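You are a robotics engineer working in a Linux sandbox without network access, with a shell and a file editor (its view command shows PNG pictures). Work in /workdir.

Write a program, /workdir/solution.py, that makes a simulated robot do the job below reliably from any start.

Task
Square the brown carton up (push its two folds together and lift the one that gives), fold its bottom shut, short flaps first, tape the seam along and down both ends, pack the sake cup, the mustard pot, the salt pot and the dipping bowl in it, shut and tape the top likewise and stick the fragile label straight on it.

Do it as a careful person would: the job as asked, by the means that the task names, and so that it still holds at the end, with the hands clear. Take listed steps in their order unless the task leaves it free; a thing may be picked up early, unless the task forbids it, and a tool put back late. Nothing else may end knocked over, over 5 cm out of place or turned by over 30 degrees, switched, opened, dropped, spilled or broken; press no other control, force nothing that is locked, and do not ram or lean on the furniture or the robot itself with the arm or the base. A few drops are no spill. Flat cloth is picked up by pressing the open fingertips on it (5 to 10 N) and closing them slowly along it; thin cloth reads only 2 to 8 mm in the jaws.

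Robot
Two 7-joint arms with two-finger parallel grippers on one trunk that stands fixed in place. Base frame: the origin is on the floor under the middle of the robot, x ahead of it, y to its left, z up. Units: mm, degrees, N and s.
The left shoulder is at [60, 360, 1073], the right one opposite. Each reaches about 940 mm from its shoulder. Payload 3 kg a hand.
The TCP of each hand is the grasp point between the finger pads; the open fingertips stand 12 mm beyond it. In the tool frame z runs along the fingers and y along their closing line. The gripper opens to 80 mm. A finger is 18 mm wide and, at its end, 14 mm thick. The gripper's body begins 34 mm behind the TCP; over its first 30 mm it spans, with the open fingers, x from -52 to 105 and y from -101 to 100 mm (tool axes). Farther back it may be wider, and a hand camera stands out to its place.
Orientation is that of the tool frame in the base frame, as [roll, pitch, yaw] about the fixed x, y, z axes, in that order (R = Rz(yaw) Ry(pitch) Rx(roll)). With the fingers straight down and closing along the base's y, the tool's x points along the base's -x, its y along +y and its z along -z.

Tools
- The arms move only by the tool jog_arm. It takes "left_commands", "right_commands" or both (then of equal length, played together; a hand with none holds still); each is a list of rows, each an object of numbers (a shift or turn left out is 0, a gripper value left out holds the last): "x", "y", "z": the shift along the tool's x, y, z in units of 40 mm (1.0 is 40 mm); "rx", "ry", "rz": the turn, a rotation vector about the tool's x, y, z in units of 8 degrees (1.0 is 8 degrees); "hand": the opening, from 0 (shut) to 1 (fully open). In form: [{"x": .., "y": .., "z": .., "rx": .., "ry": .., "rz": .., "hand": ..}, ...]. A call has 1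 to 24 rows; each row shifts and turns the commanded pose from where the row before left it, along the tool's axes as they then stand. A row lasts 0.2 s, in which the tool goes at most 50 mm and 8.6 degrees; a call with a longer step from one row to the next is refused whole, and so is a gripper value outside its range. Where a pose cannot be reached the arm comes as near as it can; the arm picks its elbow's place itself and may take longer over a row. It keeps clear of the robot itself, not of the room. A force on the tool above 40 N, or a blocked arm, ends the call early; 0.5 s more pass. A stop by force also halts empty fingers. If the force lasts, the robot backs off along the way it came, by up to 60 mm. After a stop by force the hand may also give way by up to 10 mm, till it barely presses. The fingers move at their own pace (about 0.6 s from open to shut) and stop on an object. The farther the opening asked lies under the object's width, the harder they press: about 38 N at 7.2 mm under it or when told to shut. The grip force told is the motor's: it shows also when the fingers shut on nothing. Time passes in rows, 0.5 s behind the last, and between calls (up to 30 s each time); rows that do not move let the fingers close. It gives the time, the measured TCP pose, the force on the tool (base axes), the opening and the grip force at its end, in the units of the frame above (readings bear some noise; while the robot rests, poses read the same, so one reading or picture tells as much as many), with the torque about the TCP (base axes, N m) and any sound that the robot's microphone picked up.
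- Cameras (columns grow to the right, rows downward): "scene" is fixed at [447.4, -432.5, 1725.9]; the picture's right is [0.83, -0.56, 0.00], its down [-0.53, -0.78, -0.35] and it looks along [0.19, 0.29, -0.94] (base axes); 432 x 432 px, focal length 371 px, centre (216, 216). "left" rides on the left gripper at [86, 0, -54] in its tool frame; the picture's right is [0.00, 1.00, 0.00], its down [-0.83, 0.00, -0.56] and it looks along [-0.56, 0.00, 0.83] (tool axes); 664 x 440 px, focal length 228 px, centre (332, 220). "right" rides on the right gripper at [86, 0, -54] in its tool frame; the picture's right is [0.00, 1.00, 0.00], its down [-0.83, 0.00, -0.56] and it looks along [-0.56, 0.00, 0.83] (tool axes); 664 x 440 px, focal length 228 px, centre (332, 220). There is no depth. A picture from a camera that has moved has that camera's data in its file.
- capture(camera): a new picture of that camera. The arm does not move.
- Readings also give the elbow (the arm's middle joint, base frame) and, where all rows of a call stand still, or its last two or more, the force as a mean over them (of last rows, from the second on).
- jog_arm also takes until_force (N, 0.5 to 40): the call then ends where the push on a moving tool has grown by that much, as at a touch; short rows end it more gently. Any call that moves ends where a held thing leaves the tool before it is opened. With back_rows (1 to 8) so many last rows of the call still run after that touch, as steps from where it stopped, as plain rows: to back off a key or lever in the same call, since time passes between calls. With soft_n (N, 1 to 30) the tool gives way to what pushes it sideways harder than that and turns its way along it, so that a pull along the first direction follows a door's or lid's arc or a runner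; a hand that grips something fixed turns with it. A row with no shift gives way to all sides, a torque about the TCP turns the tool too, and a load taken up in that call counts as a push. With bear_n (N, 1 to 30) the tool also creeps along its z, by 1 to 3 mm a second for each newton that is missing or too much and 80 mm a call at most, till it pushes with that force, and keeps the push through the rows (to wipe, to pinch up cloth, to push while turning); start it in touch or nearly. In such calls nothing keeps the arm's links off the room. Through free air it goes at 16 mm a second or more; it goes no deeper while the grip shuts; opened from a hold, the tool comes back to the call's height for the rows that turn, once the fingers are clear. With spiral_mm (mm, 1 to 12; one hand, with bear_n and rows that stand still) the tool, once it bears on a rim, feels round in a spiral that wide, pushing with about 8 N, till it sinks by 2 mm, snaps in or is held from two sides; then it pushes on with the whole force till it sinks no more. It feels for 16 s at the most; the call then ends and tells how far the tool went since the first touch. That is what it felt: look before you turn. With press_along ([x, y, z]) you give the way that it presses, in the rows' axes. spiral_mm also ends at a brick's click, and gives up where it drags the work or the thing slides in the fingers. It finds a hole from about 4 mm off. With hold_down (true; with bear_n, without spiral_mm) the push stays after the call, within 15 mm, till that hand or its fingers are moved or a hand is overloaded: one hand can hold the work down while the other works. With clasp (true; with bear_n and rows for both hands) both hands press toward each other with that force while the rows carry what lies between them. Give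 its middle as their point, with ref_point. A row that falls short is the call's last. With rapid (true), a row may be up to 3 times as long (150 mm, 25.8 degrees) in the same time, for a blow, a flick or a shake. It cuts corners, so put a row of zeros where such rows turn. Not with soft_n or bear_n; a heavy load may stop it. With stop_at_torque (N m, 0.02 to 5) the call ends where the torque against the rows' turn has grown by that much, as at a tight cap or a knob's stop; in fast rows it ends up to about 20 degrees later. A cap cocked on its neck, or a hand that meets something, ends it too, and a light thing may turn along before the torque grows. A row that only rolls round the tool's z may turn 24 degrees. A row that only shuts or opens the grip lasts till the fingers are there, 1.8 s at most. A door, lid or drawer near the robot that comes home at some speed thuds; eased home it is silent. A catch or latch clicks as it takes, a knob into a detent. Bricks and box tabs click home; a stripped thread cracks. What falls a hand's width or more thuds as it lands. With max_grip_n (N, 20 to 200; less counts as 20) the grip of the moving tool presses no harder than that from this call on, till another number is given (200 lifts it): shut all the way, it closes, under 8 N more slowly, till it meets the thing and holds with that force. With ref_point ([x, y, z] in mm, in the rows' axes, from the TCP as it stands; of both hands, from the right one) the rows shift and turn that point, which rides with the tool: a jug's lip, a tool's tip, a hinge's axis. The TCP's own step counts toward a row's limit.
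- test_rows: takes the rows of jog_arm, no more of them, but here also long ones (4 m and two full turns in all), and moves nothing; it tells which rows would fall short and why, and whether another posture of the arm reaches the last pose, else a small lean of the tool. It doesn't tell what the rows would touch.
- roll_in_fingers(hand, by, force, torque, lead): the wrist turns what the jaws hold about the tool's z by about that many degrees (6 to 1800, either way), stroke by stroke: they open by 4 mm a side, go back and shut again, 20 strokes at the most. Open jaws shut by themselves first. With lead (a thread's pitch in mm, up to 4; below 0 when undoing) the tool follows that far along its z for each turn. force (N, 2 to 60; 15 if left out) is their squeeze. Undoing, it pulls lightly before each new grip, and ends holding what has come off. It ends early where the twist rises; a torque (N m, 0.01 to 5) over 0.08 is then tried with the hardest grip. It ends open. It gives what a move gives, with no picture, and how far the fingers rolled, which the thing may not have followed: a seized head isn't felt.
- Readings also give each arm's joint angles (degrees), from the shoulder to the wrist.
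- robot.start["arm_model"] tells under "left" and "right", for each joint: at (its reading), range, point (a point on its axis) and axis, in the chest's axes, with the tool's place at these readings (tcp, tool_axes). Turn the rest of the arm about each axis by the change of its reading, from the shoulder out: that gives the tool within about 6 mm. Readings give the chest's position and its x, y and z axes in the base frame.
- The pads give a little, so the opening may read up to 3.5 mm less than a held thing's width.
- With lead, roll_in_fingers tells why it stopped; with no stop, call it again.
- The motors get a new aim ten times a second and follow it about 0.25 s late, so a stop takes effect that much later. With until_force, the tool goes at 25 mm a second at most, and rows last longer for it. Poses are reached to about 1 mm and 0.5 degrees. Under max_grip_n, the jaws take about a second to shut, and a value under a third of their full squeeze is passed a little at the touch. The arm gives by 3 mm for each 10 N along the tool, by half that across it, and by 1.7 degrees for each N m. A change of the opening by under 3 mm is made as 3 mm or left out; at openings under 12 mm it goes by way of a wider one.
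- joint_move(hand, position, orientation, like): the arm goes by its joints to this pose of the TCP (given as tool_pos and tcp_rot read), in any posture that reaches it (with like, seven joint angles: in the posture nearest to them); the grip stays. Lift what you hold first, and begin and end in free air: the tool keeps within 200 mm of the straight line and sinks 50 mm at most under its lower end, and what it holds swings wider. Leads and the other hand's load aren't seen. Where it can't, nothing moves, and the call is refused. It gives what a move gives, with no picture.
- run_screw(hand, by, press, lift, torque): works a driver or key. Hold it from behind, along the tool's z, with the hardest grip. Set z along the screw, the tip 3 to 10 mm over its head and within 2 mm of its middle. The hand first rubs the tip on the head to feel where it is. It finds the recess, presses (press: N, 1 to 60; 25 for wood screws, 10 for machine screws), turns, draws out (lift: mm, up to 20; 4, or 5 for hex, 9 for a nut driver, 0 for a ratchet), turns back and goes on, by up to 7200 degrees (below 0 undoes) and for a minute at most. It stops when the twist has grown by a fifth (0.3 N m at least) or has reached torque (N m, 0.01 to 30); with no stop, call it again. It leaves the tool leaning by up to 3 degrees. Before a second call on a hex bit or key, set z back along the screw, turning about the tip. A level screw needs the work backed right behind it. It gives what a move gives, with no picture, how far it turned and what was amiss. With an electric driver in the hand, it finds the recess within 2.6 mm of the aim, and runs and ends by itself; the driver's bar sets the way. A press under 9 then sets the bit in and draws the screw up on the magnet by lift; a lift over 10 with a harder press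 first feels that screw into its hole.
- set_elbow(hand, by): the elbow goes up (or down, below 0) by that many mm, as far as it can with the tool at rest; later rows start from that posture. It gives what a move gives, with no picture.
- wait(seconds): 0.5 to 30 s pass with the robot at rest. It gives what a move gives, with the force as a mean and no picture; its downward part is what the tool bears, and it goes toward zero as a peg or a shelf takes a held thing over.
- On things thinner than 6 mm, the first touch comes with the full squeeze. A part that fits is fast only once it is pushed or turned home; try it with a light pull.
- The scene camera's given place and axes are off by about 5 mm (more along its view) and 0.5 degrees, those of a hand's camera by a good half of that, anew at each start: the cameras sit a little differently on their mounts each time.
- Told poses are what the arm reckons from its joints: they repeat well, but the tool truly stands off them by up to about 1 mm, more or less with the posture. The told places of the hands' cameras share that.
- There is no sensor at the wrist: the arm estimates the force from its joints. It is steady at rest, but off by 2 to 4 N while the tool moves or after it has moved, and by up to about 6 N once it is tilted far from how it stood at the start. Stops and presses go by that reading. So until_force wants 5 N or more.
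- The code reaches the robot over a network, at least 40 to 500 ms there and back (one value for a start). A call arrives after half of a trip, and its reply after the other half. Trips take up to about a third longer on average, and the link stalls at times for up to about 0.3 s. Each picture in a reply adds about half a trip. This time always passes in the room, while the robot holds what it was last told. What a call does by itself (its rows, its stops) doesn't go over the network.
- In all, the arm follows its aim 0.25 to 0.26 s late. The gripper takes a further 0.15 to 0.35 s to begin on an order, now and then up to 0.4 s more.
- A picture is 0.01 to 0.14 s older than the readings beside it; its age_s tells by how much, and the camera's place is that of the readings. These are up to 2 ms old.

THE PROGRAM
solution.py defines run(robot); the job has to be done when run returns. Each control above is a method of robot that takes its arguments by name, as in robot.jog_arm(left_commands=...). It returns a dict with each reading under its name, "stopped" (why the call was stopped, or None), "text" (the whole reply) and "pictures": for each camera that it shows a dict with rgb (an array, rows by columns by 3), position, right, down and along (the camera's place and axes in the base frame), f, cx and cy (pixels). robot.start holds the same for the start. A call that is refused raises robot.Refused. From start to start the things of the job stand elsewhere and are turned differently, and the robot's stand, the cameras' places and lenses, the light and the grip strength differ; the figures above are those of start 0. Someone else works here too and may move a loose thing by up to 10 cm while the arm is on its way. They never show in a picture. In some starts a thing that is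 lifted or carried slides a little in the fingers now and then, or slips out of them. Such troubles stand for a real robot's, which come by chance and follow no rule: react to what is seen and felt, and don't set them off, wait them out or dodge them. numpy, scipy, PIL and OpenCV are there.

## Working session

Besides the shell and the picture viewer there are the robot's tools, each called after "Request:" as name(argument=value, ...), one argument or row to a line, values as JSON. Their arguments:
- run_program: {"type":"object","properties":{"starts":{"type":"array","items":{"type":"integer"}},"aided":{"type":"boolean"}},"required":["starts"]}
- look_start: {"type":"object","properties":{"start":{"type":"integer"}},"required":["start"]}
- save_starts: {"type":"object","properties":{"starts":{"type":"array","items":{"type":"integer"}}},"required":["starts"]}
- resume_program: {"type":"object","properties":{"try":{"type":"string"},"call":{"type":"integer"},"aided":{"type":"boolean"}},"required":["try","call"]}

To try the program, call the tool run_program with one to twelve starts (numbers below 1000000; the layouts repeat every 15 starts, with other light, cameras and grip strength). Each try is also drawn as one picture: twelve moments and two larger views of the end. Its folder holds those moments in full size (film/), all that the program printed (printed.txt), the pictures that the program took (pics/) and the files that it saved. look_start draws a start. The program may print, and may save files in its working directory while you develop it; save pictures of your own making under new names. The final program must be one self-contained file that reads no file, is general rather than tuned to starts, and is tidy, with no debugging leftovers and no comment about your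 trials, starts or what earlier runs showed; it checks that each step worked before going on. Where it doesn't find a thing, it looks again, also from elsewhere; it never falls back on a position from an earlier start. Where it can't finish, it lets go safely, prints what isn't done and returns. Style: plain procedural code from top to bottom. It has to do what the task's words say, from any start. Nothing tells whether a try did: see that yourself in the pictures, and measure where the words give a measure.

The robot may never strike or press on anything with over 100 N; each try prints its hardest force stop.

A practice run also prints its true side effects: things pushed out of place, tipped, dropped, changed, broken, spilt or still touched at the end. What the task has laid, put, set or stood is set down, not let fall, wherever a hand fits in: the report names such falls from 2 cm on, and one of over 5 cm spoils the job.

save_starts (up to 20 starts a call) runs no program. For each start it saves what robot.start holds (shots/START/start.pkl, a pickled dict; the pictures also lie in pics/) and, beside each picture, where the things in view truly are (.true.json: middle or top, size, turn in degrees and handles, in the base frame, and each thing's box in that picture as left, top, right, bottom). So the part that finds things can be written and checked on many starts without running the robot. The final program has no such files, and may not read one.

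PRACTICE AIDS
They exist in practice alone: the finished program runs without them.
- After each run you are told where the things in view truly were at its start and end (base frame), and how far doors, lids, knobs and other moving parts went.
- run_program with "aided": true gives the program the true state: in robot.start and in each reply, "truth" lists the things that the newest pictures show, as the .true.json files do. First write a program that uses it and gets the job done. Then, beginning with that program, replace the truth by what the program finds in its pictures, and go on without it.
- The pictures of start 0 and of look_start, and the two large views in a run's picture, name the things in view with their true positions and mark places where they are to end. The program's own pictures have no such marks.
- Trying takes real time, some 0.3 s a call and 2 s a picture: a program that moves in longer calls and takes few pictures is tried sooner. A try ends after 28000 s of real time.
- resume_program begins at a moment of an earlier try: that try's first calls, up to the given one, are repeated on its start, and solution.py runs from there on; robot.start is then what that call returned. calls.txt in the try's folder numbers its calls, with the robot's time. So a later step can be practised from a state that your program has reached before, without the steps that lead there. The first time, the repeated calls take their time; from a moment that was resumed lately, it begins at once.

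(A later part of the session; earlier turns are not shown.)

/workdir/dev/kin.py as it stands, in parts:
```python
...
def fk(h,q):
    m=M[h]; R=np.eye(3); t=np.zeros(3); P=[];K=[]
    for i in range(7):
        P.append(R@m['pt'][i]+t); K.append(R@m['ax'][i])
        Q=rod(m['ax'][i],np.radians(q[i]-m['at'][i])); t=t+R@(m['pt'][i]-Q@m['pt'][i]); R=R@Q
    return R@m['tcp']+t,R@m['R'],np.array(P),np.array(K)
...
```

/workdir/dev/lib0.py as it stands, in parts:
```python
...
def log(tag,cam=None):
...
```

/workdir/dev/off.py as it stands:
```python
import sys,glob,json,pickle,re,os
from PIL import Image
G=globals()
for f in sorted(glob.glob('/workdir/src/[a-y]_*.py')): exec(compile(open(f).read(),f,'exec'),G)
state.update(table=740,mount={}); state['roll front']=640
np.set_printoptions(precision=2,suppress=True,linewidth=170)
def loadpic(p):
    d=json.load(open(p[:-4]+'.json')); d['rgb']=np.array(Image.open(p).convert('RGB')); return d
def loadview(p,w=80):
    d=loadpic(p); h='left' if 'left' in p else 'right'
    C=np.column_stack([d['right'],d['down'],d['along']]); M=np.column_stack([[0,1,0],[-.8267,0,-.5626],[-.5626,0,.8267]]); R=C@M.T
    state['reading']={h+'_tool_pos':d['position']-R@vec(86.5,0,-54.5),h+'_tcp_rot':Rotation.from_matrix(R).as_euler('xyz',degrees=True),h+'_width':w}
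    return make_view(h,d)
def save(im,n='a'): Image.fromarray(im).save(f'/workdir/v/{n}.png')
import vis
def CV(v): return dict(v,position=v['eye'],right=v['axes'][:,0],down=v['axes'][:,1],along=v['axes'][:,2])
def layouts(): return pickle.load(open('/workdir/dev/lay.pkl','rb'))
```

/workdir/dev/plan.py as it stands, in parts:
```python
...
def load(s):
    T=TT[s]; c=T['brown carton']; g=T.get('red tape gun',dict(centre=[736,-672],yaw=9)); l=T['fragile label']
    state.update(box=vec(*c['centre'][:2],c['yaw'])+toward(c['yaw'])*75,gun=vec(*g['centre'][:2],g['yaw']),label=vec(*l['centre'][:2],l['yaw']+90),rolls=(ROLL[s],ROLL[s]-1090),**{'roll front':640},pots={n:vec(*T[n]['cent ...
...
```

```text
truly, at the start (base frame, mm): brown carton middle [704.0, -294.0, 742.0], turned -67.0 degrees; sake cup middle [678.0, -4.0, 760.0], turned 106.0 degrees; brown carton inside top [663.0, -311.0, 818.0], turned -67.0 degrees; mustard pot middle [596.0, 170.0, 761.0], turned -150.0 degrees; salt pot middle [910.0, -175.0, 759.0], turned -180.0 degrees; dipping bowl middle [777.0, 128.0, 757.0], turned -15.0 degrees; fragile label middle [865.0, 55.0, 815.0], turned -95.0 degrees; brown carton left bottom flap middle [614.0, -299.0, 748.0], turned to 0.0 degrees (shut 90.0, open 0.0); brown carton front bottom flap middle [622.0, -329.0, 742.0], turned to 0.0 degrees (shut 90.0, open 0.0); brown carton left wall middle [692.0, -267.0, 748.0], turned to 2.0 degrees (shut 90.0, open 0.0); brown carton back bottom flap middle [680.0, -467.0, 751.0], turned to 0.0 degrees (shut 90.0, open 0.0); brown carton back wall middle [762.0, -433.0, 751.0], turned to 178.0 degrees (shut 90.0, open 0.0); brown carton left top flap middle [771.0, -234.0, 748.0], turned to 0.0 degrees (shut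 90.0, open 0.0); brown carton front top flap middle [786.0, -260.0, 742.0], turned to 0.0 degrees (shut 90.0, open 0.0); label feeder middle [891.0, 53.0, 777.0], turned -95.0 degrees; brown carton back top flap middle [843.0, -398.0, 751.0], turned to 0.0 degrees (shut 90.0, open 0.0)
truly, at the end (base frame, mm): brown carton middle [655.0, -254.0, 848.0], turned 84.0 degrees; sake cup middle [634.0, 24.0, 760.0], turned 120.0 degrees; mustard pot middle [596.0, 170.0, 761.0], turned -150.0 degrees; dipping bowl middle [731.0, 13.0, 757.0], turned -95.0 degrees; fragile label middle [865.0, 55.0, 815.0], turned -95.0 degrees; brown carton back wall middle [671.0, -101.0, 849.0], turned to 92.2 degrees (shut 90.0, open 0.0); brown carton back top flap middle [583.0, -92.0, 849.0], turned to 0.7 degrees (shut 90.0, open 0.0); brown carton front top flap middle [567.0, -244.0, 848.0], turned to 0.9 degrees (shut 90.0, open 0.0); brown carton front bottom flap middle [709.0, -221.0, 850.0], turned to 90.2 degrees (shut 90.0, open 0.0); brown carton left wall middle [663.0, -181.0, 955.0], turned to 87.8 degrees (shut 90.0, open 0.0); brown carton left top flap middle [578.0, -173.0, 955.0], turned to 0.0 degrees (shut 90.0, open 0.0); brown carton right top flap middle [579.0, -165.0, 742.0], turned to 0.0 degrees (shut 90.0, open 0.0); label feeder middle [891.0, 53.0, 777.0], turned -95.0 degrees; red tape gun middle [735.0, -656.0, 769.0], turned 9.0 degrees
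truly, parts that move: brown carton left bottom flap turns from 90 (shut) to 0 (open) degrees: 0 at the start, 0 to 144.6 on the way, 90 at the end; brown carton front bottom flap turns from 90 (shut) to 0 (open) degrees: 0 at the start, -0.3 to 90.3 on the way, 90.2 at the end; brown carton left wall turns from 90 (shut) to 0 (open) degrees: 2 at the start, 2 to 134.4 on the way, 87.8 at the end; brown carton back bottom flap turns from 90 (shut) to 0 (open) degrees: 0 at the start, -1.5 to 90.3 on the way, 90.3 at the end; brown carton back wall turns from 90 (shut) to 0 (open) degrees: 178 at the start, 45.6 to 178 on the way, 92.2 at the end; brown carton left top flap turns from 90 (shut) to 0 (open) degrees: 0 at the start, 0 to 0 on the way, 0 at the end; brown carton front top flap turns from 90 (shut) to 0 (open) degrees: 0 at the start, -0.2 to 1 on the way, 0.9 at the end; brown carton back top flap turns from 90 (shut) to 0 (open) degrees: 0 at the start, 0 to 1.7 on the way, 0.7 at the end
FAILED in open_top 196 RuntimeError('stopped in row 8 (left hand): the arm was blocked; the commanded pose is now the measured one')

start 53: the program ran to its end; ended at 1066 s after 418 calls; force stops 0; side effects: none; picture: runs/085_start53/film.png
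truly, at the start (base frame, mm): brown carton middle [757.0, -215.0, 742.0], turned -77.0 degrees; sake cup middle [710.0, -36.0, 760.0], turned -23.0 degrees; brown carton inside top [714.0, -225.0, 818.0], turned -77.0 degrees; mustard pot middle [730.0, 153.0, 761.0], turned 20.0 degrees; salt pot middle [636.0, 178.0, 759.0], turned -172.0 degrees; dipping bowl middle [596.0, 74.0, 757.0], turned -175.0 degrees; fragile label middle [909.0, 89.0, 815.0], turned -81.0 degrees; brown carton front bottom flap middle [670.0, -235.0, 742.0], turned to 0.0 degrees (shut 90.0, open 0.0); brown carton left bottom flap middle [668.0, -204.0, 748.0], turned to 0.0 degrees (shut 90.0, open 0.0); brown carton back bottom flap middle [703.0, -381.0, 751.0], turned to 0.0 degrees (shut 90.0, open 0.0); brown carton left wall middle [751.0, -186.0, 748.0], turned to 2.0 degrees (shut 90.0, open 0.0); brown carton back wall middle [790.0, -362.0, 751.0], turned to 178.0 degrees (shut 90.0, open 0.0)
truly, at the end (base frame, mm): brown carton middle [653.0, -251.0, 792.0], turned 159.0 degrees; fragile label middle [691.0, -143.0, 845.0], turned -111.0 degrees; red tape gun middle [780.0, -592.0, 769.0], turned 35.0 degrees; brown carton right top flap middle [613.0, -152.0, 839.0], turned to 89.9 degrees (shut 90.0, open 0.0); brown carton back top flap middle [688.0, -141.0, 843.0], turned to 90.2 degrees (shut 90.0, open 0.0); brown carton right wall middle [577.0, -140.0, 792.0], turned to 87.6 degrees (shut 90.0, open 0.0); brown carton front top flap middle [666.0, -215.0, 843.0], turned to 90.2 degrees (shut 90.0, open 0.0); brown carton back wall middle [701.0, -105.0, 792.0], turned to 92.4 degrees (shut 90.0, open 0.0); brown carton left top flap middle [741.0, -203.0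, 839.0], turned to 89.9 degrees (shut 90.0, open 0.0); brown carton left wall middle [777.0, -215.0, 792.0], turned to 87.6 degrees (shut 90.0, open 0.0); brown carton front bottom flap middle [666.0, -215.0, 742.0], turned to 90.0 degrees (shut 90.0, open 0.0)
truly, parts that move: brown carton front bottom flap turns from 90 (shut) to 0 (open) degrees: 0 at the start, 0 to 90.3 on the way, 90 at the end; brown carton left bottom flap turns from 90 (shut) to 0 (open) degrees: 0 at the start, 0 to 144.8 on the way, 89.7 at the end; brown carton back bottom flap turns from 90 (shut) to 0 (open) degrees: 0 at the start, -1.6 to 90.3 on the way, 90 at the end; brown carton left wall turns from 90 (shut) to 0 (open) degrees: 2 at the start, 2 to 134.7 on the way, 87.6 at the end; brown carton back wall turns from 90 (shut) to 0 (open) degrees: 178 at the start, 45.3 to 178 on the way, 92.4 at the end; brown carton back top flap turns from 90 (shut) to 0 (open) degrees: 0 at the start, -87.1 to 90.3 on the way, 90.2 at the end; brown carton front top flap turns from 90 (shut) to 0 (open) degrees: 0 at the start, -89.4 to 90.5 on the way, 90.2 at the end; brown carton left top flap turns from 90 (shut) to 0 (open) degrees: 0 at the start, -59.1 to 124.6 on the way, 89.9 at the end
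OK to return_gun 418

start 55: the program ran to its end; ended at 1248 s after 445 calls; force stops 0; side effects: none; picture: runs/085_start55/film.png
truly, at the start (base frame, mm): brown carton middle [758.0, -144.0, 742.0], turned -90.0 degrees; sake cup middle [721.0, 102.0, 760.0], turned 0.0 degrees; brown carton inside top [713.0, -144.0, 818.0], turned -90.0 degrees; mustard pot middle [783.0, 21.0, 761.0], turned 158.0 degrees; salt pot middle [767.0, 193.0, 759.0], turned 63.0 degrees; dipping bowl middle [639.0, 199.0, 757.0], turned 67.0 degrees; fragile label middle [898.0, 83.0, 815.0], turned -98.0 degrees; brown carton back bottom flap middle [668.0, -294.0, 751.0], turned to 0.0 degrees (shut 90.0, open 0.0); brown carton front bottom flap middle [669.0, -144.0, 742.0], turned to 0.0 degrees (shut 90.0, open 0.0); brown carton left bottom flap middle [673.0, -114.0, 748.0], turned to 0.0 degrees (shut 90.0, open 0.0); brown carton right bottom flap middle [671.0, -324.0, 744.0], turned to -0.0 degrees (shut 90.0, open 0.0); brown carton back wall middle [756.0, -294.0, 751.0], turned to 178.0 degrees (shut 90.0, open 0.0); brown carton left wall middle [758.0, -114.0, 748.0], turned to 2.0 degrees (shut 90.0, open 0.0)
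truly, at the end (base frame, mm): brown carton middle [651.0, -252.0, 792.0], turned 159.0 degrees; fragile label middle [685.0, -144.0, 845.0], turned -111.0 degrees; red tape gun middle [755.0, -605.0, 769.0], turned 34.0 degrees; brown carton right top flap middle [612.0, -154.0, 839.0], turned to 89.9 degrees (shut 90.0, open 0.0); brown carton back top flap middle [686.0, -142.0, 843.0], turned to 90.2 degrees (shut 90.0, open 0.0); brown carton right wall middle [575.0, -141.0, 792.0], turned to 87.8 degrees (shut 90.0, open 0.0); brown carton front top flap middle [664.0, -216.0, 843.0], turned to 90.2 degrees (shut 90.0, open 0.0); brown carton back wall middle [700.0, -106.0, 792.0], turned to 92.2 degrees (shut 90.0, open 0.0); brown carton left top flap middle [739.0, -205.0, 839.0], turned to 89.9 degrees (shut 90.0, open 0.0); brown carton left wall middle [775.0, -217.0, 792.0], turned to 87.8 degrees (shut 90.0, open 0.0); brown carton front bottom flap middle [664.0, -216.0, 742.0], turned to 90.0 degrees (shut 90.0, open 0.0)
truly, parts that move: brown carton back bottom flap turns from 90 (shut) to 0 (open) degrees: 0 at the start, -0.1 to 90.3 on the way, 90 at the end; brown carton front bottom flap turns from 90 (shut) to 0 (open) degrees: 0 at the start, 0 to 90.3 on the way, 90 at the end; brown carton left bottom flap turns from 90 (shut) to 0 (open) degrees: 0 at the start, 0 to 145.8 on the way, 89.7 at the end; brown carton right bottom flap turns from 90 (shut) to 0 (open) degrees: -0 at the start, -0 to 147.7 on the way, 89.7 at the end; brown carton back wall turns from 90 (shut) to 0 (open) degrees: 178 at the start, 45.6 to 178 on the way, 92.2 at the end; brown carton left wall turns from 90 (shut) to 0 (open) degrees: 2 at the start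, 2 to 134.4 on the way, 87.8 at the end; brown carton back top flap turns from 90 (shut) to 0 (open) degrees: 0 at the start, -88.6 to 90.3 on the way, 90.2 at the end; brown carton front top flap turns from 90 (shut) to 0 (open) degrees: 0 at the start, -89.7 to 90.5 on the way, 90.2 at the end
OK to return_gun 445

start 56: the program ran to its end; ended at 1160 s after 440 calls; force stops 0; side effects: none; picture: runs/085_start56/film.png
truly, at the start (base frame, mm): brown carton middle [687.0, -265.0, 742.0], turned -99.0 degrees; sake cup middle [650.0, 71.0, 760.0], turned 91.0 degrees; brown carton inside top [643.0, -258.0, 818.0], turned -99.0 degrees; mustard pot middle [824.0, -88.0, 761.0], turned 101.0 degrees; salt pot middle [781.0, -2.0, 759.0], turned -56.0 degrees; dipping bowl middle [711.0, 185.0, 757.0], turned 124.0 degrees; fragile label middle [899.0, 46.0, 815.0], turned -91.0 degrees; brown carton back bottom flap middle [575.0, -399.0, 751.0], turned to 0.0 degrees (shut 90.0, open 0.0); brown carton front bottom flap middle [599.0, -251.0, 742.0], turned to 0.0 degrees (shut 90.0, open 0.0); brown carton back wall middle [663.0, -413.0, 751.0], turned to 178.0 degrees (shut 90.0, open 0.0); brown carton left bottom flap middle [608.0, -222.0, 748.0], turned to 0.0 degrees (shut 90.0, open 0.0); brown carton left wall middle [692.0, -235.0, 748.0], turned to 2.0 degrees (shut 90.0, open 0.0); brown carton back top flap middle [751.0, -427.0, 751.0], turned to 0.0 degrees (shut 90.0, open 0.0); brown carton front top flap middle [775.0, -279.0, 742.0], turned to 0.0 degrees (shut 90.0, open 0.0); brown carton left top flap middle [775.0, -249.0, 748.0], turned to 0.0 degrees (shut 90.0, open 0.0); label feeder middle [925.0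, 46.0, 777.0], turned -91.0 degrees
truly, at the end (base frame, mm): brown carton middle [652.0, -251.0, 792.0], turned 160.0 degrees; fragile label middle [686.0, -142.0, 845.0], turned -110.0 degrees; red tape gun middle [752.0, -632.0, 769.0], turned 30.0 degrees; brown carton right top flap middle [612.0, -153.0, 839.0], turned to 89.9 degrees (shut 90.0, open 0.0); brown carton back top flap middle [687.0, -141.0, 843.0], turned to 90.2 degrees (shut 90.0, open 0.0); brown carton right wall middle [576.0, -141.0, 792.0], turned to 87.7 degrees (shut 90.0, open 0.0); brown carton front top flap middle [665.0, -215.0, 843.0], turned to 90.2 degrees (shut 90.0, open 0.0); brown carton back wall middle [700.0, -105.0, 792.0], turned to 92.3 degrees (shut 90.0, open 0.0); brown carton left top flap middle [740.0, -203.0, 839.0], turned to 89.9 degrees (shut 90.0, open 0.0); brown carton left wall middle [776.0, -215.0, 792.0], turned to 87.7 degrees (shut 90.0, open 0.0); brown carton front bottom flap middle [665.0, -215.0, 742.0], turned to 90.0 degrees (shut 90.0, open 0.0)
truly, parts that move: brown carton back bottom flap turns from 90 (shut) to 0 (open) degrees: 0 at the start, -0.4 to 90.3 on the way, 90 at the end; brown carton front bottom flap turns from 90 (shut) to 0 (open) degrees: 0 at the start, -0.2 to 90.3 on the way, 90 at the end; brown carton back wall turns from 90 (shut) to 0 (open) degrees: 178 at the start, 45.5 to 178 on the way, 92.3 at the end; brown carton left bottom flap turns from 90 (shut) to 0 (open) degrees: 0 at the start, 0 to 145.1 on the way, 89.7 at the end; brown carton left wall turns from 90 (shut) to 0 (open) degrees: 2 at the start, 2 to 134.5 on the way, 87.7 at the end; brown carton back top flap turns from 90 (shut) to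 0 (open) degrees: 0 at the start, -88 to 90.3 on the way, 90.2 at the end; brown carton front top flap turns from 90 (shut) to 0 (open) degrees: 0 at the start, -88.9 to 90.5 on the way, 90.2 at the end; brown carton left top flap turns from 90 (shut) to 0 (open) degrees: 0 at the start, -60.9 to 126.8 on the way, 89.9 at the end
OK to return_gun 440

start 58: the program ran to its end; ended at 1083 s after 409 calls; force stops 0; side effects: none; picture: runs/085_start58/film.png
truly, at the start (base frame, mm): brown carton middle [731.0, -73.0, 742.0], turned -93.0 degrees; sake cup middle [625.0, 235.0, 760.0], turned 134.0 degrees; brown carton inside top [686.0, -71.0, 818.0], turned -93.0 degrees; mustard pot middle [718.0, 243.0, 761.0], turned -49.0 degrees; salt pot middle [894.0, 91.0, 759.0], turned -24.0 degrees; dipping bowl middle [649.0, 121.0, 757.0], turned 172.0 degrees; fragile label middle [862.0, 282.0, 815.0], turned -81.0 degrees; brown carton back bottom flap middle [634.0, -218.0, 751.0], turned to 0.0 degrees (shut 90.0, open 0.0); brown carton front bottom flap middle [642.0, -68.0, 742.0], turned to 0.0 degrees (shut 90.0, open 0.0); brown carton left bottom flap middle [648.0, -39.0, 748.0], turned to 0.0 degrees (shut 90.0, open 0.0); brown carton back wall middle [723.0, -223.0, 751.0], turned to 178.0 degrees (shut 90.0, open 0.0); brown carton left wall middle [733.0, -43.0, 748.0], turned to 2.0 degrees (shut 90.0, open 0.0); brown carton back top flap middle [811.0, -228.0, 751.0], turned to 0.0 degrees (shut 90.0, open 0.0); brown carton front top flap middle [820.0, -78.0, 742.0], turned to 0.0 degrees (shut 90.0, open 0.0); brown carton left top flap middle [817.0, -48.0, 748.0], turned to 0.0 degrees (shut 90.0, open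 0.0)
truly, at the end (base frame, mm): brown carton middle [653.0, -251.0, 792.0], turned 160.0 degrees; fragile label middle [691.0, -145.0, 845.0], turned -110.0 degrees; red tape gun middle [820.0, -464.0, 769.0], turned 1.0 degrees; brown carton right top flap middle [614.0, -154.0, 839.0], turned to 89.9 degrees (shut 90.0, open 0.0); brown carton back top flap middle [689.0, -141.0, 843.0], turned to 90.2 degrees (shut 90.0, open 0.0); brown carton left top flap middle [742.0, -203.0, 839.0], turned to 89.9 degrees (shut 90.0, open 0.0); brown carton front top flap middle [666.0, -215.0, 843.0], turned to 90.2 degrees (shut 90.0, open 0.0); brown carton left wall middle [778.0, -215.0, 792.0], turned to 88.5 degrees (shut 90.0, open 0.0); brown carton right wall middle [577.0, -141.0, 792.0], turned to 88.5 degrees (shut 90.0, open 0.0); brown carton back wall middle [702.0, -105.0, 792.0], turned to 91.5 degrees (shut 90.0, open 0.0); scrap crock middle [1170.0, -450.0, 824.0], turned -90.0 degrees
truly, parts that move: brown carton back bottom flap turns from 90 (shut) to 0 (open) degrees: 0 at the start, -0.7 to 90.3 on the way, 90 at the end; brown carton front bottom flap turns from 90 (shut) to 0 (open) degrees: 0 at the start, -0.3 to 90.3 on the way, 90 at the end; brown carton left bottom flap turns from 90 (shut) to 0 (open) degrees: 0 at the start, 0 to 144.6 on the way, 89.7 at the end; brown carton back wall turns from 90 (shut) to 0 (open) degrees: 178 at the start, 45.5 to 178 on the way, 91.5 at the end; brown carton left wall turns from 90 (shut) to 0 (open) degrees: 2 at the start, 2 to 134.5 on the way, 88.5 at the end; brown carton back top flap turns from 90 (shut) to 0 (open) degrees: 0 at the start, -87.6 to 90.3 on the way, 90.2 at the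 end; brown carton front top flap turns from 90 (shut) to 0 (open) degrees: 0 at the start, -88.9 to 90.5 on the way, 90.2 at the end; brown carton left top flap turns from 90 (shut) to 0 (open) degrees: 0 at the start, -59 to 125 on the way, 89.9 at the end
OK to return_gun 409

start 59: the program ran to its end; ended at 1194 s after 453 calls; force stops 0; side effects: none; picture: runs/085_start59/film.png
truly, at the start (base frame, mm): brown carton middle [762.0, -235.0, 742.0], turned -84.0 degrees; sake cup middle [676.0, -17.0, 760.0], turned 65.0 degrees; brown carton inside top [718.0, -240.0, 818.0], turned -84.0 degrees; mustard pot middle [789.0, -9.0, 761.0], turned 163.0 degrees; salt pot middle [754.0, 163.0, 759.0], turned -166.0 degrees; dipping bowl middle [722.0, 70.0, 757.0], turned 177.0 degrees; fragile label middle [892.0, 91.0, 815.0], turned -109.0 degrees; brown carton left bottom flap middle [674.0, -215.0, 748.0], turned to 0.0 degrees (shut 90.0, open 0.0); brown carton front bottom flap middle [674.0, -245.0, 742.0], turned to 0.0 degrees (shut 90.0, open 0.0); brown carton back bottom flap middle [691.0, -394.0, 751.0], turned to 0.0 degrees (shut 90.0, open 0.0); brown carton left wall middle [759.0, -205.0, 748.0], turned to 2.0 degrees (shut 90.0, open 0.0)
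truly, at the end (base frame, mm): brown carton middle [650.0, -251.0, 792.0], turned 159.0 degrees; fragile label middle [680.0, -141.0, 845.0], turned -110.0 degrees; red tape gun middle [926.0, -602.0, 769.0], turned -15.0 degrees; brown carton right top flap middle [611.0, -153.0, 839.0], turned to 89.9 degrees (shut 90.0, open 0.0); brown carton back top flap middle [686.0, -141.0, 843.0], turned to 90.2 degrees (shut 90.0, open 0.0); brown carton right wall middle [575.0, -140.0, 792.0], turned to 88.2 degrees (shut 90.0, open 0.0); brown carton front top flap middle [663.0, -215.0, 843.0], turned to 90.2 degrees (shut 90.0, open 0.0); brown carton back wall middle [700.0, -106.0, 792.0], turned to 91.8 degrees (shut 90.0, open 0.0); brown carton left top flap middle [739.0, -204.0, 839.0], turned to 89.9 degrees (shut 90.0, open 0.0); brown carton left wall middle [775.0, -216.0, 792.0], turned to 88.2 degrees (shut 90.0, open 0.0); carton leaflet middle [1057.0, -265.0, 873.0], turned -90.0 degrees
truly, parts that move: brown carton left bottom flap turns from 90 (shut) to 0 (open) degrees: 0 at the start, 0 to 143.5 on the way, 89.7 at the end; brown carton front bottom flap turns from 90 (shut) to 0 (open) degrees: 0 at the start, -0.2 to 90.3 on the way, 90 at the end; brown carton back bottom flap turns from 90 (shut) to 0 (open) degrees: 0 at the start, -0.9 to 90.3 on the way, 90 at the end; brown carton left wall turns from 90 (shut) to 0 (open) degrees: 2 at the start, 2 to 134.9 on the way, 88.2 at the end; brown carton back wall turns from 90 (shut) to 0 (open) degrees: 178 at the start, 45.1 to 178 on the way, 91.8 at the end; brown carton back top flap turns from 90 (shut) to 0 (open) degrees: 0 at the start, -88 to 90.3 on the way, 90.2 at the end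; brown carton front top flap turns from 90 (shut) to 0 (open) degrees: 0 at the start, -88.9 to 90.5 on the way, 90.2 at the end; brown carton left top flap turns from 90 (shut) to 0 (open) degrees: 0 at the start, -58.5 to 127.9 on the way, 89.9 at the end
OK to return_gun 453
```

```bash
cd /workdir/dev; echo 50; grep -n "left the tool" ../runs/085_start50/log.txt | cut -c1-60; grep -B16 -A4 "left the tool" ../runs/085_start50/log.txt | cut -c1-260 | sed -E 's/ C\[[^ ]*//; s/ [a-z]{2}=-?[0-9]+//g' | cut -c1-200; echo 52; tail -16 ../runs/085_start52/log.txt | cut -c1-200; cat > q7.py <<'EOF'
import pickle,numpy as np,sys
D=pickle.load(open(f'../runs/{sys.argv[1]}/dev.pkl','rb'))
for q in D['q']:
    if int(sys.argv[2])<=q[0]<=int(sys.argv[3]): print(q[0],q[1],np.round(q[2]).astype(int),np.round(q[3]).astype(int))
EOF
python q7.py 085_start52 176 200
```

```text
50
280:197 grip_pot:6 L[0,0,-1]w39 stopped in row 6 (left hand)
   find_box [] -> (([ 682.8, -230.7,  -92.8]), (0.5965045773090347)) true [ 682.5 -230.   -93. ]
186 splay_flaps:8 L[0,-1,-1]w64 R[0,0,0]w64 
187 splay_flaps:9 L[-1,-5,4]w64 R[1,1,4]w64 
   OFF left [-0.3 -0.7  3.1]
188 splay_flaps:10 L[0,-2,2]w64 R[0,0,0]w64 
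189 look_from_stations:1 L[-1,-2,-1]w80 R[0,0,2]w80 
190 look_from_stations:4 cap left
191 look_from_stations:4 cap right
   find_box [] -> (([ 684. , -229.4,  -95.4]), (0.5841593069729756)) true [ 683.5 -229.   -95. ]
== pack_pots 191
192 stand_aside:3 R[2,-1,1]w80 
193 hover:3 L[0,0,1]w80 
194 pick_pot:4 cap left
   find_pot ['dipping bowl'] -> [616.  307.5   0. ]
195 grip_pot:3 L[-2,-1,2]w69 
196 grip_pot:4 L[-1,-1,2]w54  bowl[616,307,757]
197 grip_pot:6 L[0,0,-1]w39 stopped in row 6 (left hand): the held thing left the tool; the commanded pose is now the measured one bowl[517,326,726]t86
198 leave_pot:1 L[0,0,0]w70 heard: crash bowl[-1734,9855,-60004]t102
199 leave_pot:2 L[1,0,0]w70 
200 look_from:1 L[0,1,0]w80 
201 look_from:2 cap left
52
   OFF right [-1.  -4.1  0.1]
192 turn_over:11 L[0,7,0]w60 R[-9,-9,1]w60  C[646,-250,876]/-19/90 lw=88
   OFF left [ 2.4  4.4 -0.8]
   OFF right [-0.8 -3.9 -0.7]
193 turn_over:13 L[-2,7,2]w60 R[-9,-11,1]w60  C[655,-255,908]/-7/90 lw=88
194 turn_over:13 L[0,6,4]w60 R[-7,-10,0]w60  C[655,-256,862]/-119/90 lw=88
   OFF left [ 1.1  4.3 -1.7]
   OFF right [-0.1 -4.6 -1.1]
195 turn_over:15 L[-2,5,9]w59 R[-8,-10,7]w60  C[656,-256,853]/85/89 lw=88
   OFF left [2.3 3.3 1.2]
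   OFF right [ 0.1 -5.6  2.5]
196 turn_over:16 L[-1,-2,2]w60 R[-7,-1,2]w60 the left wrist leant on something, up to 11 N stopped in row 8 (left hand): the arm was blocked; the commanded pose is now the measured one C[655,-254,848]
run:1754 open_top:1630 turn_over:1201 move_both:1015 move:1731 move:205 require:128
197 run:14 cap left C[655,-254,848]/84/88 lw=88
198 run:14 cap right C[655,-254,848]/84/88 lw=88
199 run:14 cap scene C[655,-254,848]/84/88 lw=88
176 lay_gun [ 22  56  13  60  35  62 -98] [-13  50 -16  94  44  30 -67]
177 lay_gun [ 22  56  13  60  35  62 -98] [-14  51 -15  93  44  29 -68]
178 lay_gun [ 22  56  13  60  35  62 -98] [-14  51 -15  93  44  29 -68]
179 lay_gun [ 22  56  13  60  35  62 -98] [ -9  35 -21  97  35  40 -59]
180 tape_seam [ 19  50  13  60  34  70 -96] [ -9  35 -21  97  35  40 -59]
181 look_from_stations [ 38  12  -3 102   5  58 -27] [ 13  -7 -12 127   6  56 -63]
184 look_from [51 27 -6 90  3 63 25] [ 13  -7 -12 127   6  56 -63]
186 taped [ 38  12  -4 104   5  57 -27] [ 13  -7 -12 127   6  56 -63]
187 look_from [ 38  12  -4 104   5  57 -27] [  12   45   -3   61    2   74 -152]
189 taped [ 38  12  -4 104   5  57 -27] [ 13  -7 -13 127   7  56 -63]
190 turn_over [   4   57   23   79   65   71 -129] [   9   26  -20  130   98   82 -154]
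191 turn_over [   5   57   24   78   66   69 -129] [  11   26  -18  130  100   80 -153]
192 turn_over [   4   57   24   78   66   70 -129] [  10   25  -18  130  100   82 -153]
193 turn_over [  2  55  30  82  82  64 -52] [  2  37 -16 108  92 100 -61]
194 turn_over [  3  61  28  77  81  65 -46] [  2  44 -16 104  93 101 -56]
195 turn_over [  4  63  28  76  80  64 -46] [  1  45 -16 103  94 101 -57]
196 turn_over [  0  54  28  92  85  65 -54] [  2  40 -18 114  90 102 -62]
```

```bash
cd /workdir/dev; grep -B6 -A50 "left the tool" ../runs/085_start47/log.txt | sed -E 's/ C\[[^ ]*//; s/ [a-z]{2}=-?[0-9]+//g' | grep -v "cap " | cut -c1-170 | tail -50; ls ../runs/085_start47/film
```

```text
223 push_to_end:5 R[0,0,0]w56  bowl[627,-323,765]
224 push_to_end:6 R[0,-1,0]w45 
225 pack_pots:8 R[1,-1,-1]w45 
226 look_from_stations:1 L[-1,-2,1]w80 R[-1,-1,0]w80 
   find_box [] -> (([ 678.6, -248.8,  -94.9]), (0.5772721405247894)) true [ 679.5 -249.5  -95. ]
229 stand_aside:3 L[-1,-2,4]w80 
230 hover:3 R[0,-3,1]w80 
   find_pot ['mustard pot'] -> [577.2 194.5   0. ]
232 grip_pot:3 R[0,-2,1]w69 
--
   find_gun [] -> [ 753.7 -462.8   10.8]
342 grip_handle:1 R[0,-2,1]w56 
343 grip_handle:2 R[0,-2,0]w56 
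344 grip_handle:2 R[0,-2,0]w22  gun[752,-462,769]/11
346 take_gun:17 R[-1,-2,0]w0 stopped in row 10 (right hand): the held thing left the tool; the commanded pose is now the measured one gun[748,-518,786]/21t90
347 recover_gun:2 R[-1,-2,1]w56 
348 look_from:1 R[-1,-1,0]w80 
349 look_from:1 R[-1,-1,0]w80 
351 look_from:1 R[0,-2,0]w80 
352 look_from:1 R[-1,-2,0]w80 
354 look_from:1 R[0,-3,0]w80 
   find_gun [] -> None
   find_gun [] -> None
356 look_from:1 R[-2,-2,1]w80 
357 look_from:1 R[-2,-2,1]w80 
359 look_from:1 R[0,-2,0]w80 
360 look_from:1 R[0,-2,0]w80 
362 look_from:1 R[0,-2,-1]w80 
   find_gun [] -> None
   find_gun [] -> None
364 look_from:1 R[-1,-1,1]w80 
365 look_from:1 R[-1,-1,0]w80 
367 look_from:1 R[0,-2,-2]w80 
368 look_from:1 R[1,-2,0]w80 
370 look_from:1 R[0,-2,-1]w80  cup[661,-218,764]
   find_gun [] -> None
   find_gun [] -> None
372 look_from:1 R[-2,0,1]w80 
373 look_from:1 R[-2,-1,0]w80 
375 look_from:1 R[0,-2,0]w80 
376 look_from:1 R[0,-2,-1]w80 
378 look_from:1 R[1,-2,0]w80  salt[682,-152,763]
   find_gun [] -> None
   find_gun [] -> None
380 look_from:1 R[-2,-1,2]w80 
381 look_from:1 R[-1,-1,0]w80 
383 look_from:1 R[0,-2,0]w80  salt[682,-151,763]
384 look_from:1 R[1,-2,0]w80 
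386 look_from:1 R[0,-1,0]w80  cup[660,-218,764]
   find_gun [] -> None
00_0s.png
01_50s.png
02_81s.png
03_148s.png
04_214s.png
05_332s.png
06_412s.png
07_583s.png
08_809s.png
09_1084s.png
10_1216s.png
11_1283s.png
```

```bash
cd /workdir/dev; ls ../runs/085_start47/pics | grep png | tail -8; ls ../runs/085_start52/pics | grep png | tail -4; ls ../runs/085_start52/film; cat mont.py
```

```text
452_right.png
454_right.png
457_right.png
460_right.png
462_right.png
463_left.png
465_right.png
466_scene.png
225_right.png
235_left.png
236_right.png
237_scene.png
00_0s.png
01_30s.png
02_67s.png
03_92s.png
04_115s.png
05_143s.png
06_189s.png
07_254s.png
08_332s.png
09_416s.png
10_490s.png
11_550s.png
#!/usr/bin/env python3
"""mont.py out cols scale files... ; file may be name:x0,y0,x1,y1 ; suffix @r rotates 180"""
import sys
from PIL import Image, ImageDraw
out,cols,sc=sys.argv[1],int(sys.argv[2]),float(sys.argv[3])
ims=[]
for f in sys.argv[4:]:
    r=f.endswith('@r'); f=f[:-2] if r else f
    n,_,c=f.partition(':'); im=Image.open(n).convert('RGB')
    if c: im=im.crop(tuple(map(int,c.split(','))))
    im=im.resize((int(im.width*sc),int(im.height*sc)),Image.BICUBIC)
    if r: im=im.rotate(180)
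    ImageDraw.Draw(im).text((3,3),n.split('/')[-1],fill=(255,255,0),stroke_width=1,stroke_fill=(0,0,0)); ims.append(im)
w=max(i.width for i in ims);h=max(i.height for i in ims)
W=Image.new('RGB',(w*min(cols,len(ims)),h*((len(ims)+cols-1)//cols)))
for k,i in enumerate(ims): W.paste(i,((k%cols)*w,(k//cols)*h))
W.save('/workdir/v/'+out+'.png'); print(W.size)
```

```bash
cd /workdir/dev; A=../runs/085_start47/pics; B=../runs/085_start52/pics; python mont.py a 3 0.8 $A/457_right.png $A/460_right.png $A/466_scene.png $B/235_left.png $B/236_right.png $B/237_scene.png
```

```text
(1593, 704)
```

View /workdir/v/a.png

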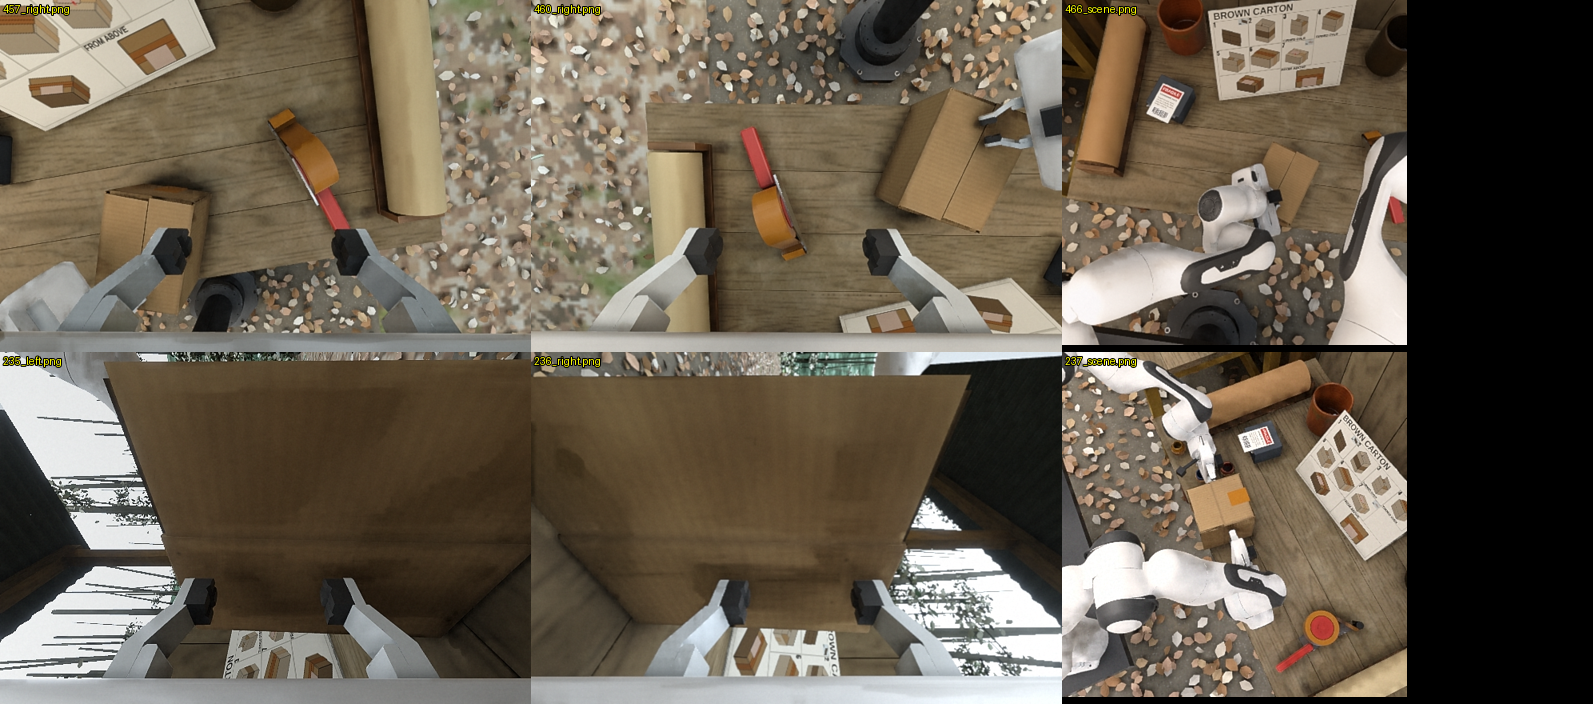

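```bash
cd /workdir/dev; cat plan.py | head -30; cat > sl2.py <<'EOF'
import glob,re,pickle,numpy as np
from kin import fk
for f in sorted(glob.glob('../runs/0[6-9]*/log.txt')):
    L=open(f).read().split('\n'); 
    try: Q={q[0]:q for q in pickle.load(open(f.replace('log.txt','dev.pkl'),'rb'))['q']}
    except Exception: continue
    for i,l in enumerate(L):
        if 'left the tool' not in l: continue
        n=int(l.split()[0]); h='left' if 'left hand' in l else 'right'
        if n not in Q: continue
        p,R=fk(h,Q[n][2 if h=='left' else 3])[:2]
        def last(k,ls):
            m=re.findall(k+r'\[(-?\d+),(-?\d+),(-?\d+)\](/-?\d+)?(t\d+)?',' '.join(ls)); return m[-1] if m else None
        k=min(('bowl','salt','cup','must','gun'),key=lambda k:np.linalg.norm(np.array((last(k,L[:i]) or (0,0,0))[:3],float)-p))
        e=last(k,L[:i+8]); b=last(k,L[:i])
        if e is None or b is None: continue
        d=np.array(e[:3],float)-p
        print(f[8:-8],l.split()[1],h[0],k,'tcp',p.round().astype(int),'z',R[:,2].round(1),'x',R[:,0].round(1),'d',d[:2].round().astype(int),e[2],e[4])
EOF
python sl2.py | tr -s ' ' | cut -c1-150
```

```text
from off import *
import time,types
TT=pickle.load(open('truth.pkl','rb')); ROLL=[289,289,386,438,488,387,337,240,288,337,288,288,488,438,288]
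state['robot']=types.SimpleNamespace(start=pickle.load(open('/workdir/shots/0/start.pkl','rb')))
def load(s):
    T=TT[s]; c=T['brown carton']; g=T.get('red tape gun',dict(centre=[736,-672],yaw=9)); l=T['fragile label']
    state.update(box=vec(*c['centre'][:2],c['yaw'])+toward(c['yaw'])*75,gun=vec(*g['centre'][:2],g['yaw']),label=vec(*l['centre'][:2],l['yaw']+90),rolls=(ROLL[s],ROLL[s]-1090),**{'roll front':640},pots={n:vec(*T[n]['centre'][:2],0) for n in POTS})
out=[]
def pick(name,hold,lift=60): out.append(("SLIDE" if lift<5 else "")+f"{name[:3]}({state['pots'][name][0]:.0f},{state['pots'][name][1]:.0f}){hold[1][0].upper()}{hold[2]}/{hold[3]}{'^%d'%hold[5] if hold[5]>30 else ''}{'s' if hold[4] else ''}:{hold[0]:.0f}"); return True
G.update(pick_pot=pick,travel=lambda *a,**k:0,move_one=lambda *a,**k:0,let_go=lambda *a:0,aim=lambda h:(Z,tilted(180),0),width=lambda h:50)
def sim():
    out.clear(); state["shifted"]=[]
    try:
        clear_pots(carton_way()); out.append('|'); state['box']=pack_spot()
        for n in ('dipping bowl','mustard pot','salt pot','sake cup'): require(any(fetch_pot(n) for _ in range(8)),'loop'); del state['pots'][n]; out[-1]+='*'
        return True
    except RuntimeError as e: out.append('!!! '+str(e))
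if __name__=='__main__':
    for s in range(15):
        load(s); t=time.time(); d=np.linalg.norm(within_reach(state['box'])-state['box']); sim(); print(s,f'drag{d:.0f}',*out,f'{time.time()-t:.0f}s')
061_start10 pick_pot:14 l salt tcp [764 183 803] z [ 0. 0.2 -1. ] x [-0.2 -1. -0.2] d [ 3 11] 759 
061_start10 pick_pot:14 l salt tcp [762 184 804] z [ 0.1 0.2 -1. ] x [-0.3 -0.9 -0.2] d [ 4 12] 759 
061_start10 pick_pot:14 l salt tcp [762 186 800] z [ 0.1 0.2 -1. ] x [-0.3 -0.9 -0.2] d [ 5 12] 759 
061_start10 pick_pot:14 l salt tcp [765 189 803] z [ 0.1 0.2 -1. ] x [-0.3 -0.9 -0.2] d [ 3 10] 759 
061_start10 pick_pot:14 l salt tcp [765 189 802] z [ 0.1 0.2 -1. ] x [-0.3 -0.9 -0.2] d [ 4 11] 759 
061_start10 pick_pot:14 l salt tcp [765 190 804] z [ 0.1 0.2 -1. ] x [-0.3 -0.9 -0.2] d [ 4 11] 759 
062_start10 pick_pot:14 l must tcp [778 22 815] z [ 0.2 -0.1 -1. ] x [ 0.9 -0.3 0.3] d [ 3 -2] 761 
062_start10 pick_pot:14 l salt tcp [767 187 805] z [ 0.1 0.2 -1. ] x [-0.3 -0.9 -0.2] d [2 7] 759 
062_start10 pick_pot:14 l salt tcp [768 188 807] z [ 0.1 0.2 -1. ] x [-0.3 -0.9 -0.2] d [2 6] 759 
062_start10 pick_pot:14 l salt tcp [769 190 806] z [ 0.1 0.2 -1. ] x [-0.3 -0.9 -0.2] d [2 5] 759 
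062_start10 pick_pot:14 l salt tcp [770 190 806] z [ 0.1 0.2 -1. ] x [-0.3 -0.9 -0.2] d [3 6] 759 
062_start10 pick_pot:14 l salt tcp [772 191 806] z [ 0.1 0.2 -1. ] x [-0.2 -0.9 -0.2] d [2 6] 759 
062_start10 pick_pot:14 l salt tcp [772 192 805] z [ 0.1 0.2 -1. ] x [-0.3 -0.9 -0.2] d [2 5] 759 
062_start10 pick_pot:14 l salt tcp [772 194 805] z [ 0.1 0.2 -1. ] x [-0.3 -0.9 -0.2] d [1 4] 759 
062_start10 pick_pot:14 l salt tcp [772 194 806] z [ 0.1 0.2 -1. ] x [-0.3 -0.9 -0.2] d [2 5] 759 
062_start10 pick_pot:14 l salt tcp [772 193 806] z [ 0.1 0.4 -0.9] x [-0.3 -0.9 -0.4] d [5 8] 759 
062_start10 pick_pot:14 l bowl tcp [637 183 830] z [-0. 0.7 -0.7] x [-0. 0.7 0.7] d [85 11] 757 t180
063_start8 tape_seam:11 r gun tcp [ 746 -570 990] z [ 0.1 0.3 -0.9] x [-1. -0. -0.1] d [-45 226] 767 t176
065_start21 peel_label:11 l salt tcp [831 173 853] z [ 0.7 -0.2 -0.6] x [-0.3 -1. -0. ] d [-146 -339] 763 
065_start28 take_gun:11 r gun tcp [ 786 -483 861] z [ 0. 0. -1.] x [-1. -0. -0.] d [14 -2] 769 
065_start29 pick_pot:15 l salt tcp [745 156 811] z [ 0.6 0.6 -0.6] x [0.4 0.4 0.8] d [5 4] 759 
066_start26 pick_pot:15 l bowl tcp [707 172 830] z [ 0.2 0.7 -0.7] x [0.2 0.7 0.7] d [ 9 -4] 757 
066_start26 pick_pot:15 r cup tcp [657 65 830] z [-0.4 0.4 -0.9] x [-0.6 0.6 0.5] d [-3 -8] 760 
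066_start26 take_gun:11 r gun tcp [ 728 -631 842] z [ 0.3 0.1 -1. ] x [-0.8 -0.5 -0.3] d [31 3] 769 
066_start28 take_gun:11 r gun tcp [ 787 -484 854] z [ 0.3 0. -1. ] x [-1. -0. -0.3] d [ 38 -10] 769 
067_start26 lay_strip:4 r gun tcp [ 729 -461 1098] z [ 0.3 0.7 -0.6] x [-0.6 0.7 0.4] d [ 22 -139] 918 
067_start5 pick_pot:15 r must tcp [698 166 830] z [ 0.5 0. -0.9] x [0.9 0. 0.5] d [-8 58] 768 t126
069_start5 put_pot:1 l must tcp [717 200 838] z [ 0.1 0.5 -0.9] x [-0.2 -0.8 -0.5] d [-57 -85] 768 t90
069_start5 put_pot:1 r must tcp [667 107 946] z [-0.3 0.4 -0.9] x [ 0.6 -0.6 -0.5] d [-12 -12] 767 t53
070_start26 take_gun:12 r gun tcp [ 669 -515 868] z [ 0.3 0. -1. ] x [-1. -0. -0.3] d [24 -4] 769 
070_start26 lay_strip:4 r gun tcp [ 721 -474 1091] z [ 0.3 0.7 -0.7] x [-0.7 0.6 0.3] d [ 26 -130] 879 t17
073_start102 grip_pot:6 l must tcp [748 399 814] z [-0.1 0.4 -0.9] x [ 0.2 -0.9 -0.4] d [-1 6] 761 
073_start102 grip_pot:6 l must tcp [747 395 841] z [-0. 0.4 -0.9] x [ 0.1 -0.9 -0.4] d [-1 3] 761 
073_start102 grip_pot:6 l must tcp [747 393 815] z [-0.1 0.4 -0.9] x [ 0.2 -0.9 -0.4] d [-1 13] 761 
073_start102 grip_pot:6 l must tcp [744 397 815] z [ 0. 0.4 -0.9] x [-0.1 -0.9 -0.4] d [ 1 10] 761 
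073_start102 put_pot:1 l cup tcp [633 155 850] z [ 0.4 0. -0.9] x [-0.9 -0. -0.4] d [92 25] 760 
080_start37 grip_pot:6 r cup tcp [677 -3 828] z [ 0. 0. -1.] x [-1. -0. -0.] d [-23 -5] 765 t55
080_start37 slide_pot:8 r must tcp [597 162 795] z [ 0. 0.4 -0.9] x [-0.1 -0.9 -0.4] d [-1 20] 761 
080_start57 take_gun:17 r gun tcp [ 743 -431 830] z [ 0.3 -0. -1. ] x [-0.9 0.2 -0.3] d [ 30 -16] 769 
080_start57 grip_pot:6 r cup tcp [714 175 829] z [ 0.4 0.2 -0.9] x [0.7 0.4 0.5] d [ 59 -66] 761 t178
081_start19 grip_pot:6 r cup tcp [573 235 830] z [ 0.5 0. -0.9] x [-0.9 -0. -0.5] d [ 27 -90] 762 t178
081_start8 grip_pot:6 l salt tcp [653 68 806] z [ 0.8 0.2 -0.6] x [0.6 0.2 0.8] d [8 6] 768 t90
082_start1 grip_pot:6 r salt tcp [710 35 828] z [-0.1 0.5 -0.9] x [ 0.2 -0.8 -0.5] d [ 16 -46] 759 t180
082_start13 tipping:14 l must tcp [715 242 890] z [ 0.3 -0.3 -0.9] x [-0.6 0.7 -0.4] d [64 77] 761 t180
082_start37 grip_pot:6 r salt tcp [640 86 808] z [ 0.4 0.3 -0.9] x [-0.7 -0.4 -0.5] d [8 9] 759 
084_start19 grip_pot:6 r bowl tcp [702 187 828] z [ 0.8 0.2 -0.6] x [0.6 0.2 0.8] d [85 45] 763 t32
084_start5 grip_pot:6 l salt tcp [770 61 818] z [ 0.6 0.6 -0.6] x [0.4 0.4 0.8] d [5 6] 759 
085_start47 grip_pot:6 r bowl tcp [651 121 831] z [ 0.5 0. -0.9] x [0.9 0. 0.5] d [-11 9] 757 
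085_start47 take_gun:17 r gun tcp [ 720 -486 870] z [ 0.3 0.1 -1. ] x [-0.9 -0.2 -0.3] d [ 28 -32] 786 t90
085_start50 grip_pot:6 l bowl tcp [606 293 829] z [ 0.4 0.7 -0.6] x [0.3 0.5 0.8] d [-2340 9562] -60004 t102
085_start59 take_gun:17 r gun tcp [ 857 -610 903] z [ 0.3 -0.1 -1. ] x [-0.9 0.2 -0.3] d [19 -2] 769 
```

```bash
cd /workdir/dev; cat off.py; python - <<'EOF'
import pickle
D=pickle.load(open('../runs/085_start47/dev.pkl','rb')); print(D['T']['red tape gun'])
D=pickle.load(open('../runs/085_start45/dev.pkl','rb')); print(D['T']['red tape gun'])
EOF
A=../runs/085_start47/pics; cat $A/462_right.json | tr -d ' \n' | cut -c1-400; python mont.py a 3 2.2 $A/457_right.png:290,110,490,310 $A/460_right.png:210,140,410,340 $A/462_right.png:200,60,460,320
```

```text
import sys,glob,json,pickle,re,os
from PIL import Image
G=globals()
for f in sorted(glob.glob('/workdir/src/[a-y]_*.py')): exec(compile(open(f).read(),f,'exec'),G)
state.update(table=740,mount={}); state['roll front']=640
np.set_printoptions(precision=2,suppress=True,linewidth=170)
def loadpic(p):
    d=json.load(open(p[:-4]+'.json')); d['rgb']=np.array(Image.open(p).convert('RGB')); return d
def loadview(p,w=80):
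    d=loadpic(p); h='left' if 'left' in p else 'right'
    C=np.column_stack([d['right'],d['down'],d['along']]); M=np.column_stack([[0,1,0],[-.8267,0,-.5626],[-.5626,0,.8267]]); R=C@M.T
    state['reading']={h+'_tool_pos':d['position']-R@vec(86.5,0,-54.5),h+'_tcp_rot':Rotation.from_matrix(R).as_euler('xyz',degrees=True),h+'_width':w}
    return make_view(h,d)
def save(im,n='a'): Image.fromarray(im).save(f'/workdir/v/{n}.png')
import vis
def CV(v): return dict(v,position=v['eye'],right=v['axes'][:,0],down=v['axes'][:,1],along=v['axes'][:,2])
def layouts(): return pickle.load(open('/workdir/dev/lay.pkl','rb'))
{'name': 'red tape gun', 'centre': [748.0, -518.0, 786.0], 'size': [307.0, 125.0, 58.0], 'yaw': 21.0, 'tilt': 90, 'foot_top_z': [706.0, 865.0], 'handles': [[663.0, -550.0, 758.0]]}
{'name': 'red tape gun', 'centre': [891.0, -601.0, 769.0], 'size': [307.0, 125.0, 58.0], 'yaw': -3.0, 'tilt': 0, 'foot_top_z': [740.0, 798.0], 'handles': [[796.0, -614.0, 769.0]]}
{"position":[559.7,-419.1,1155.9],"right":[0.0008,1.0,0.0013],"down":[0.9449,-0.0011,0.3273],"along":[0.3273,0.001,-0.9449],"f":227.8,"cx":332.0,"cy":220.0,"age_s":0.106}
(1716, 572)
```

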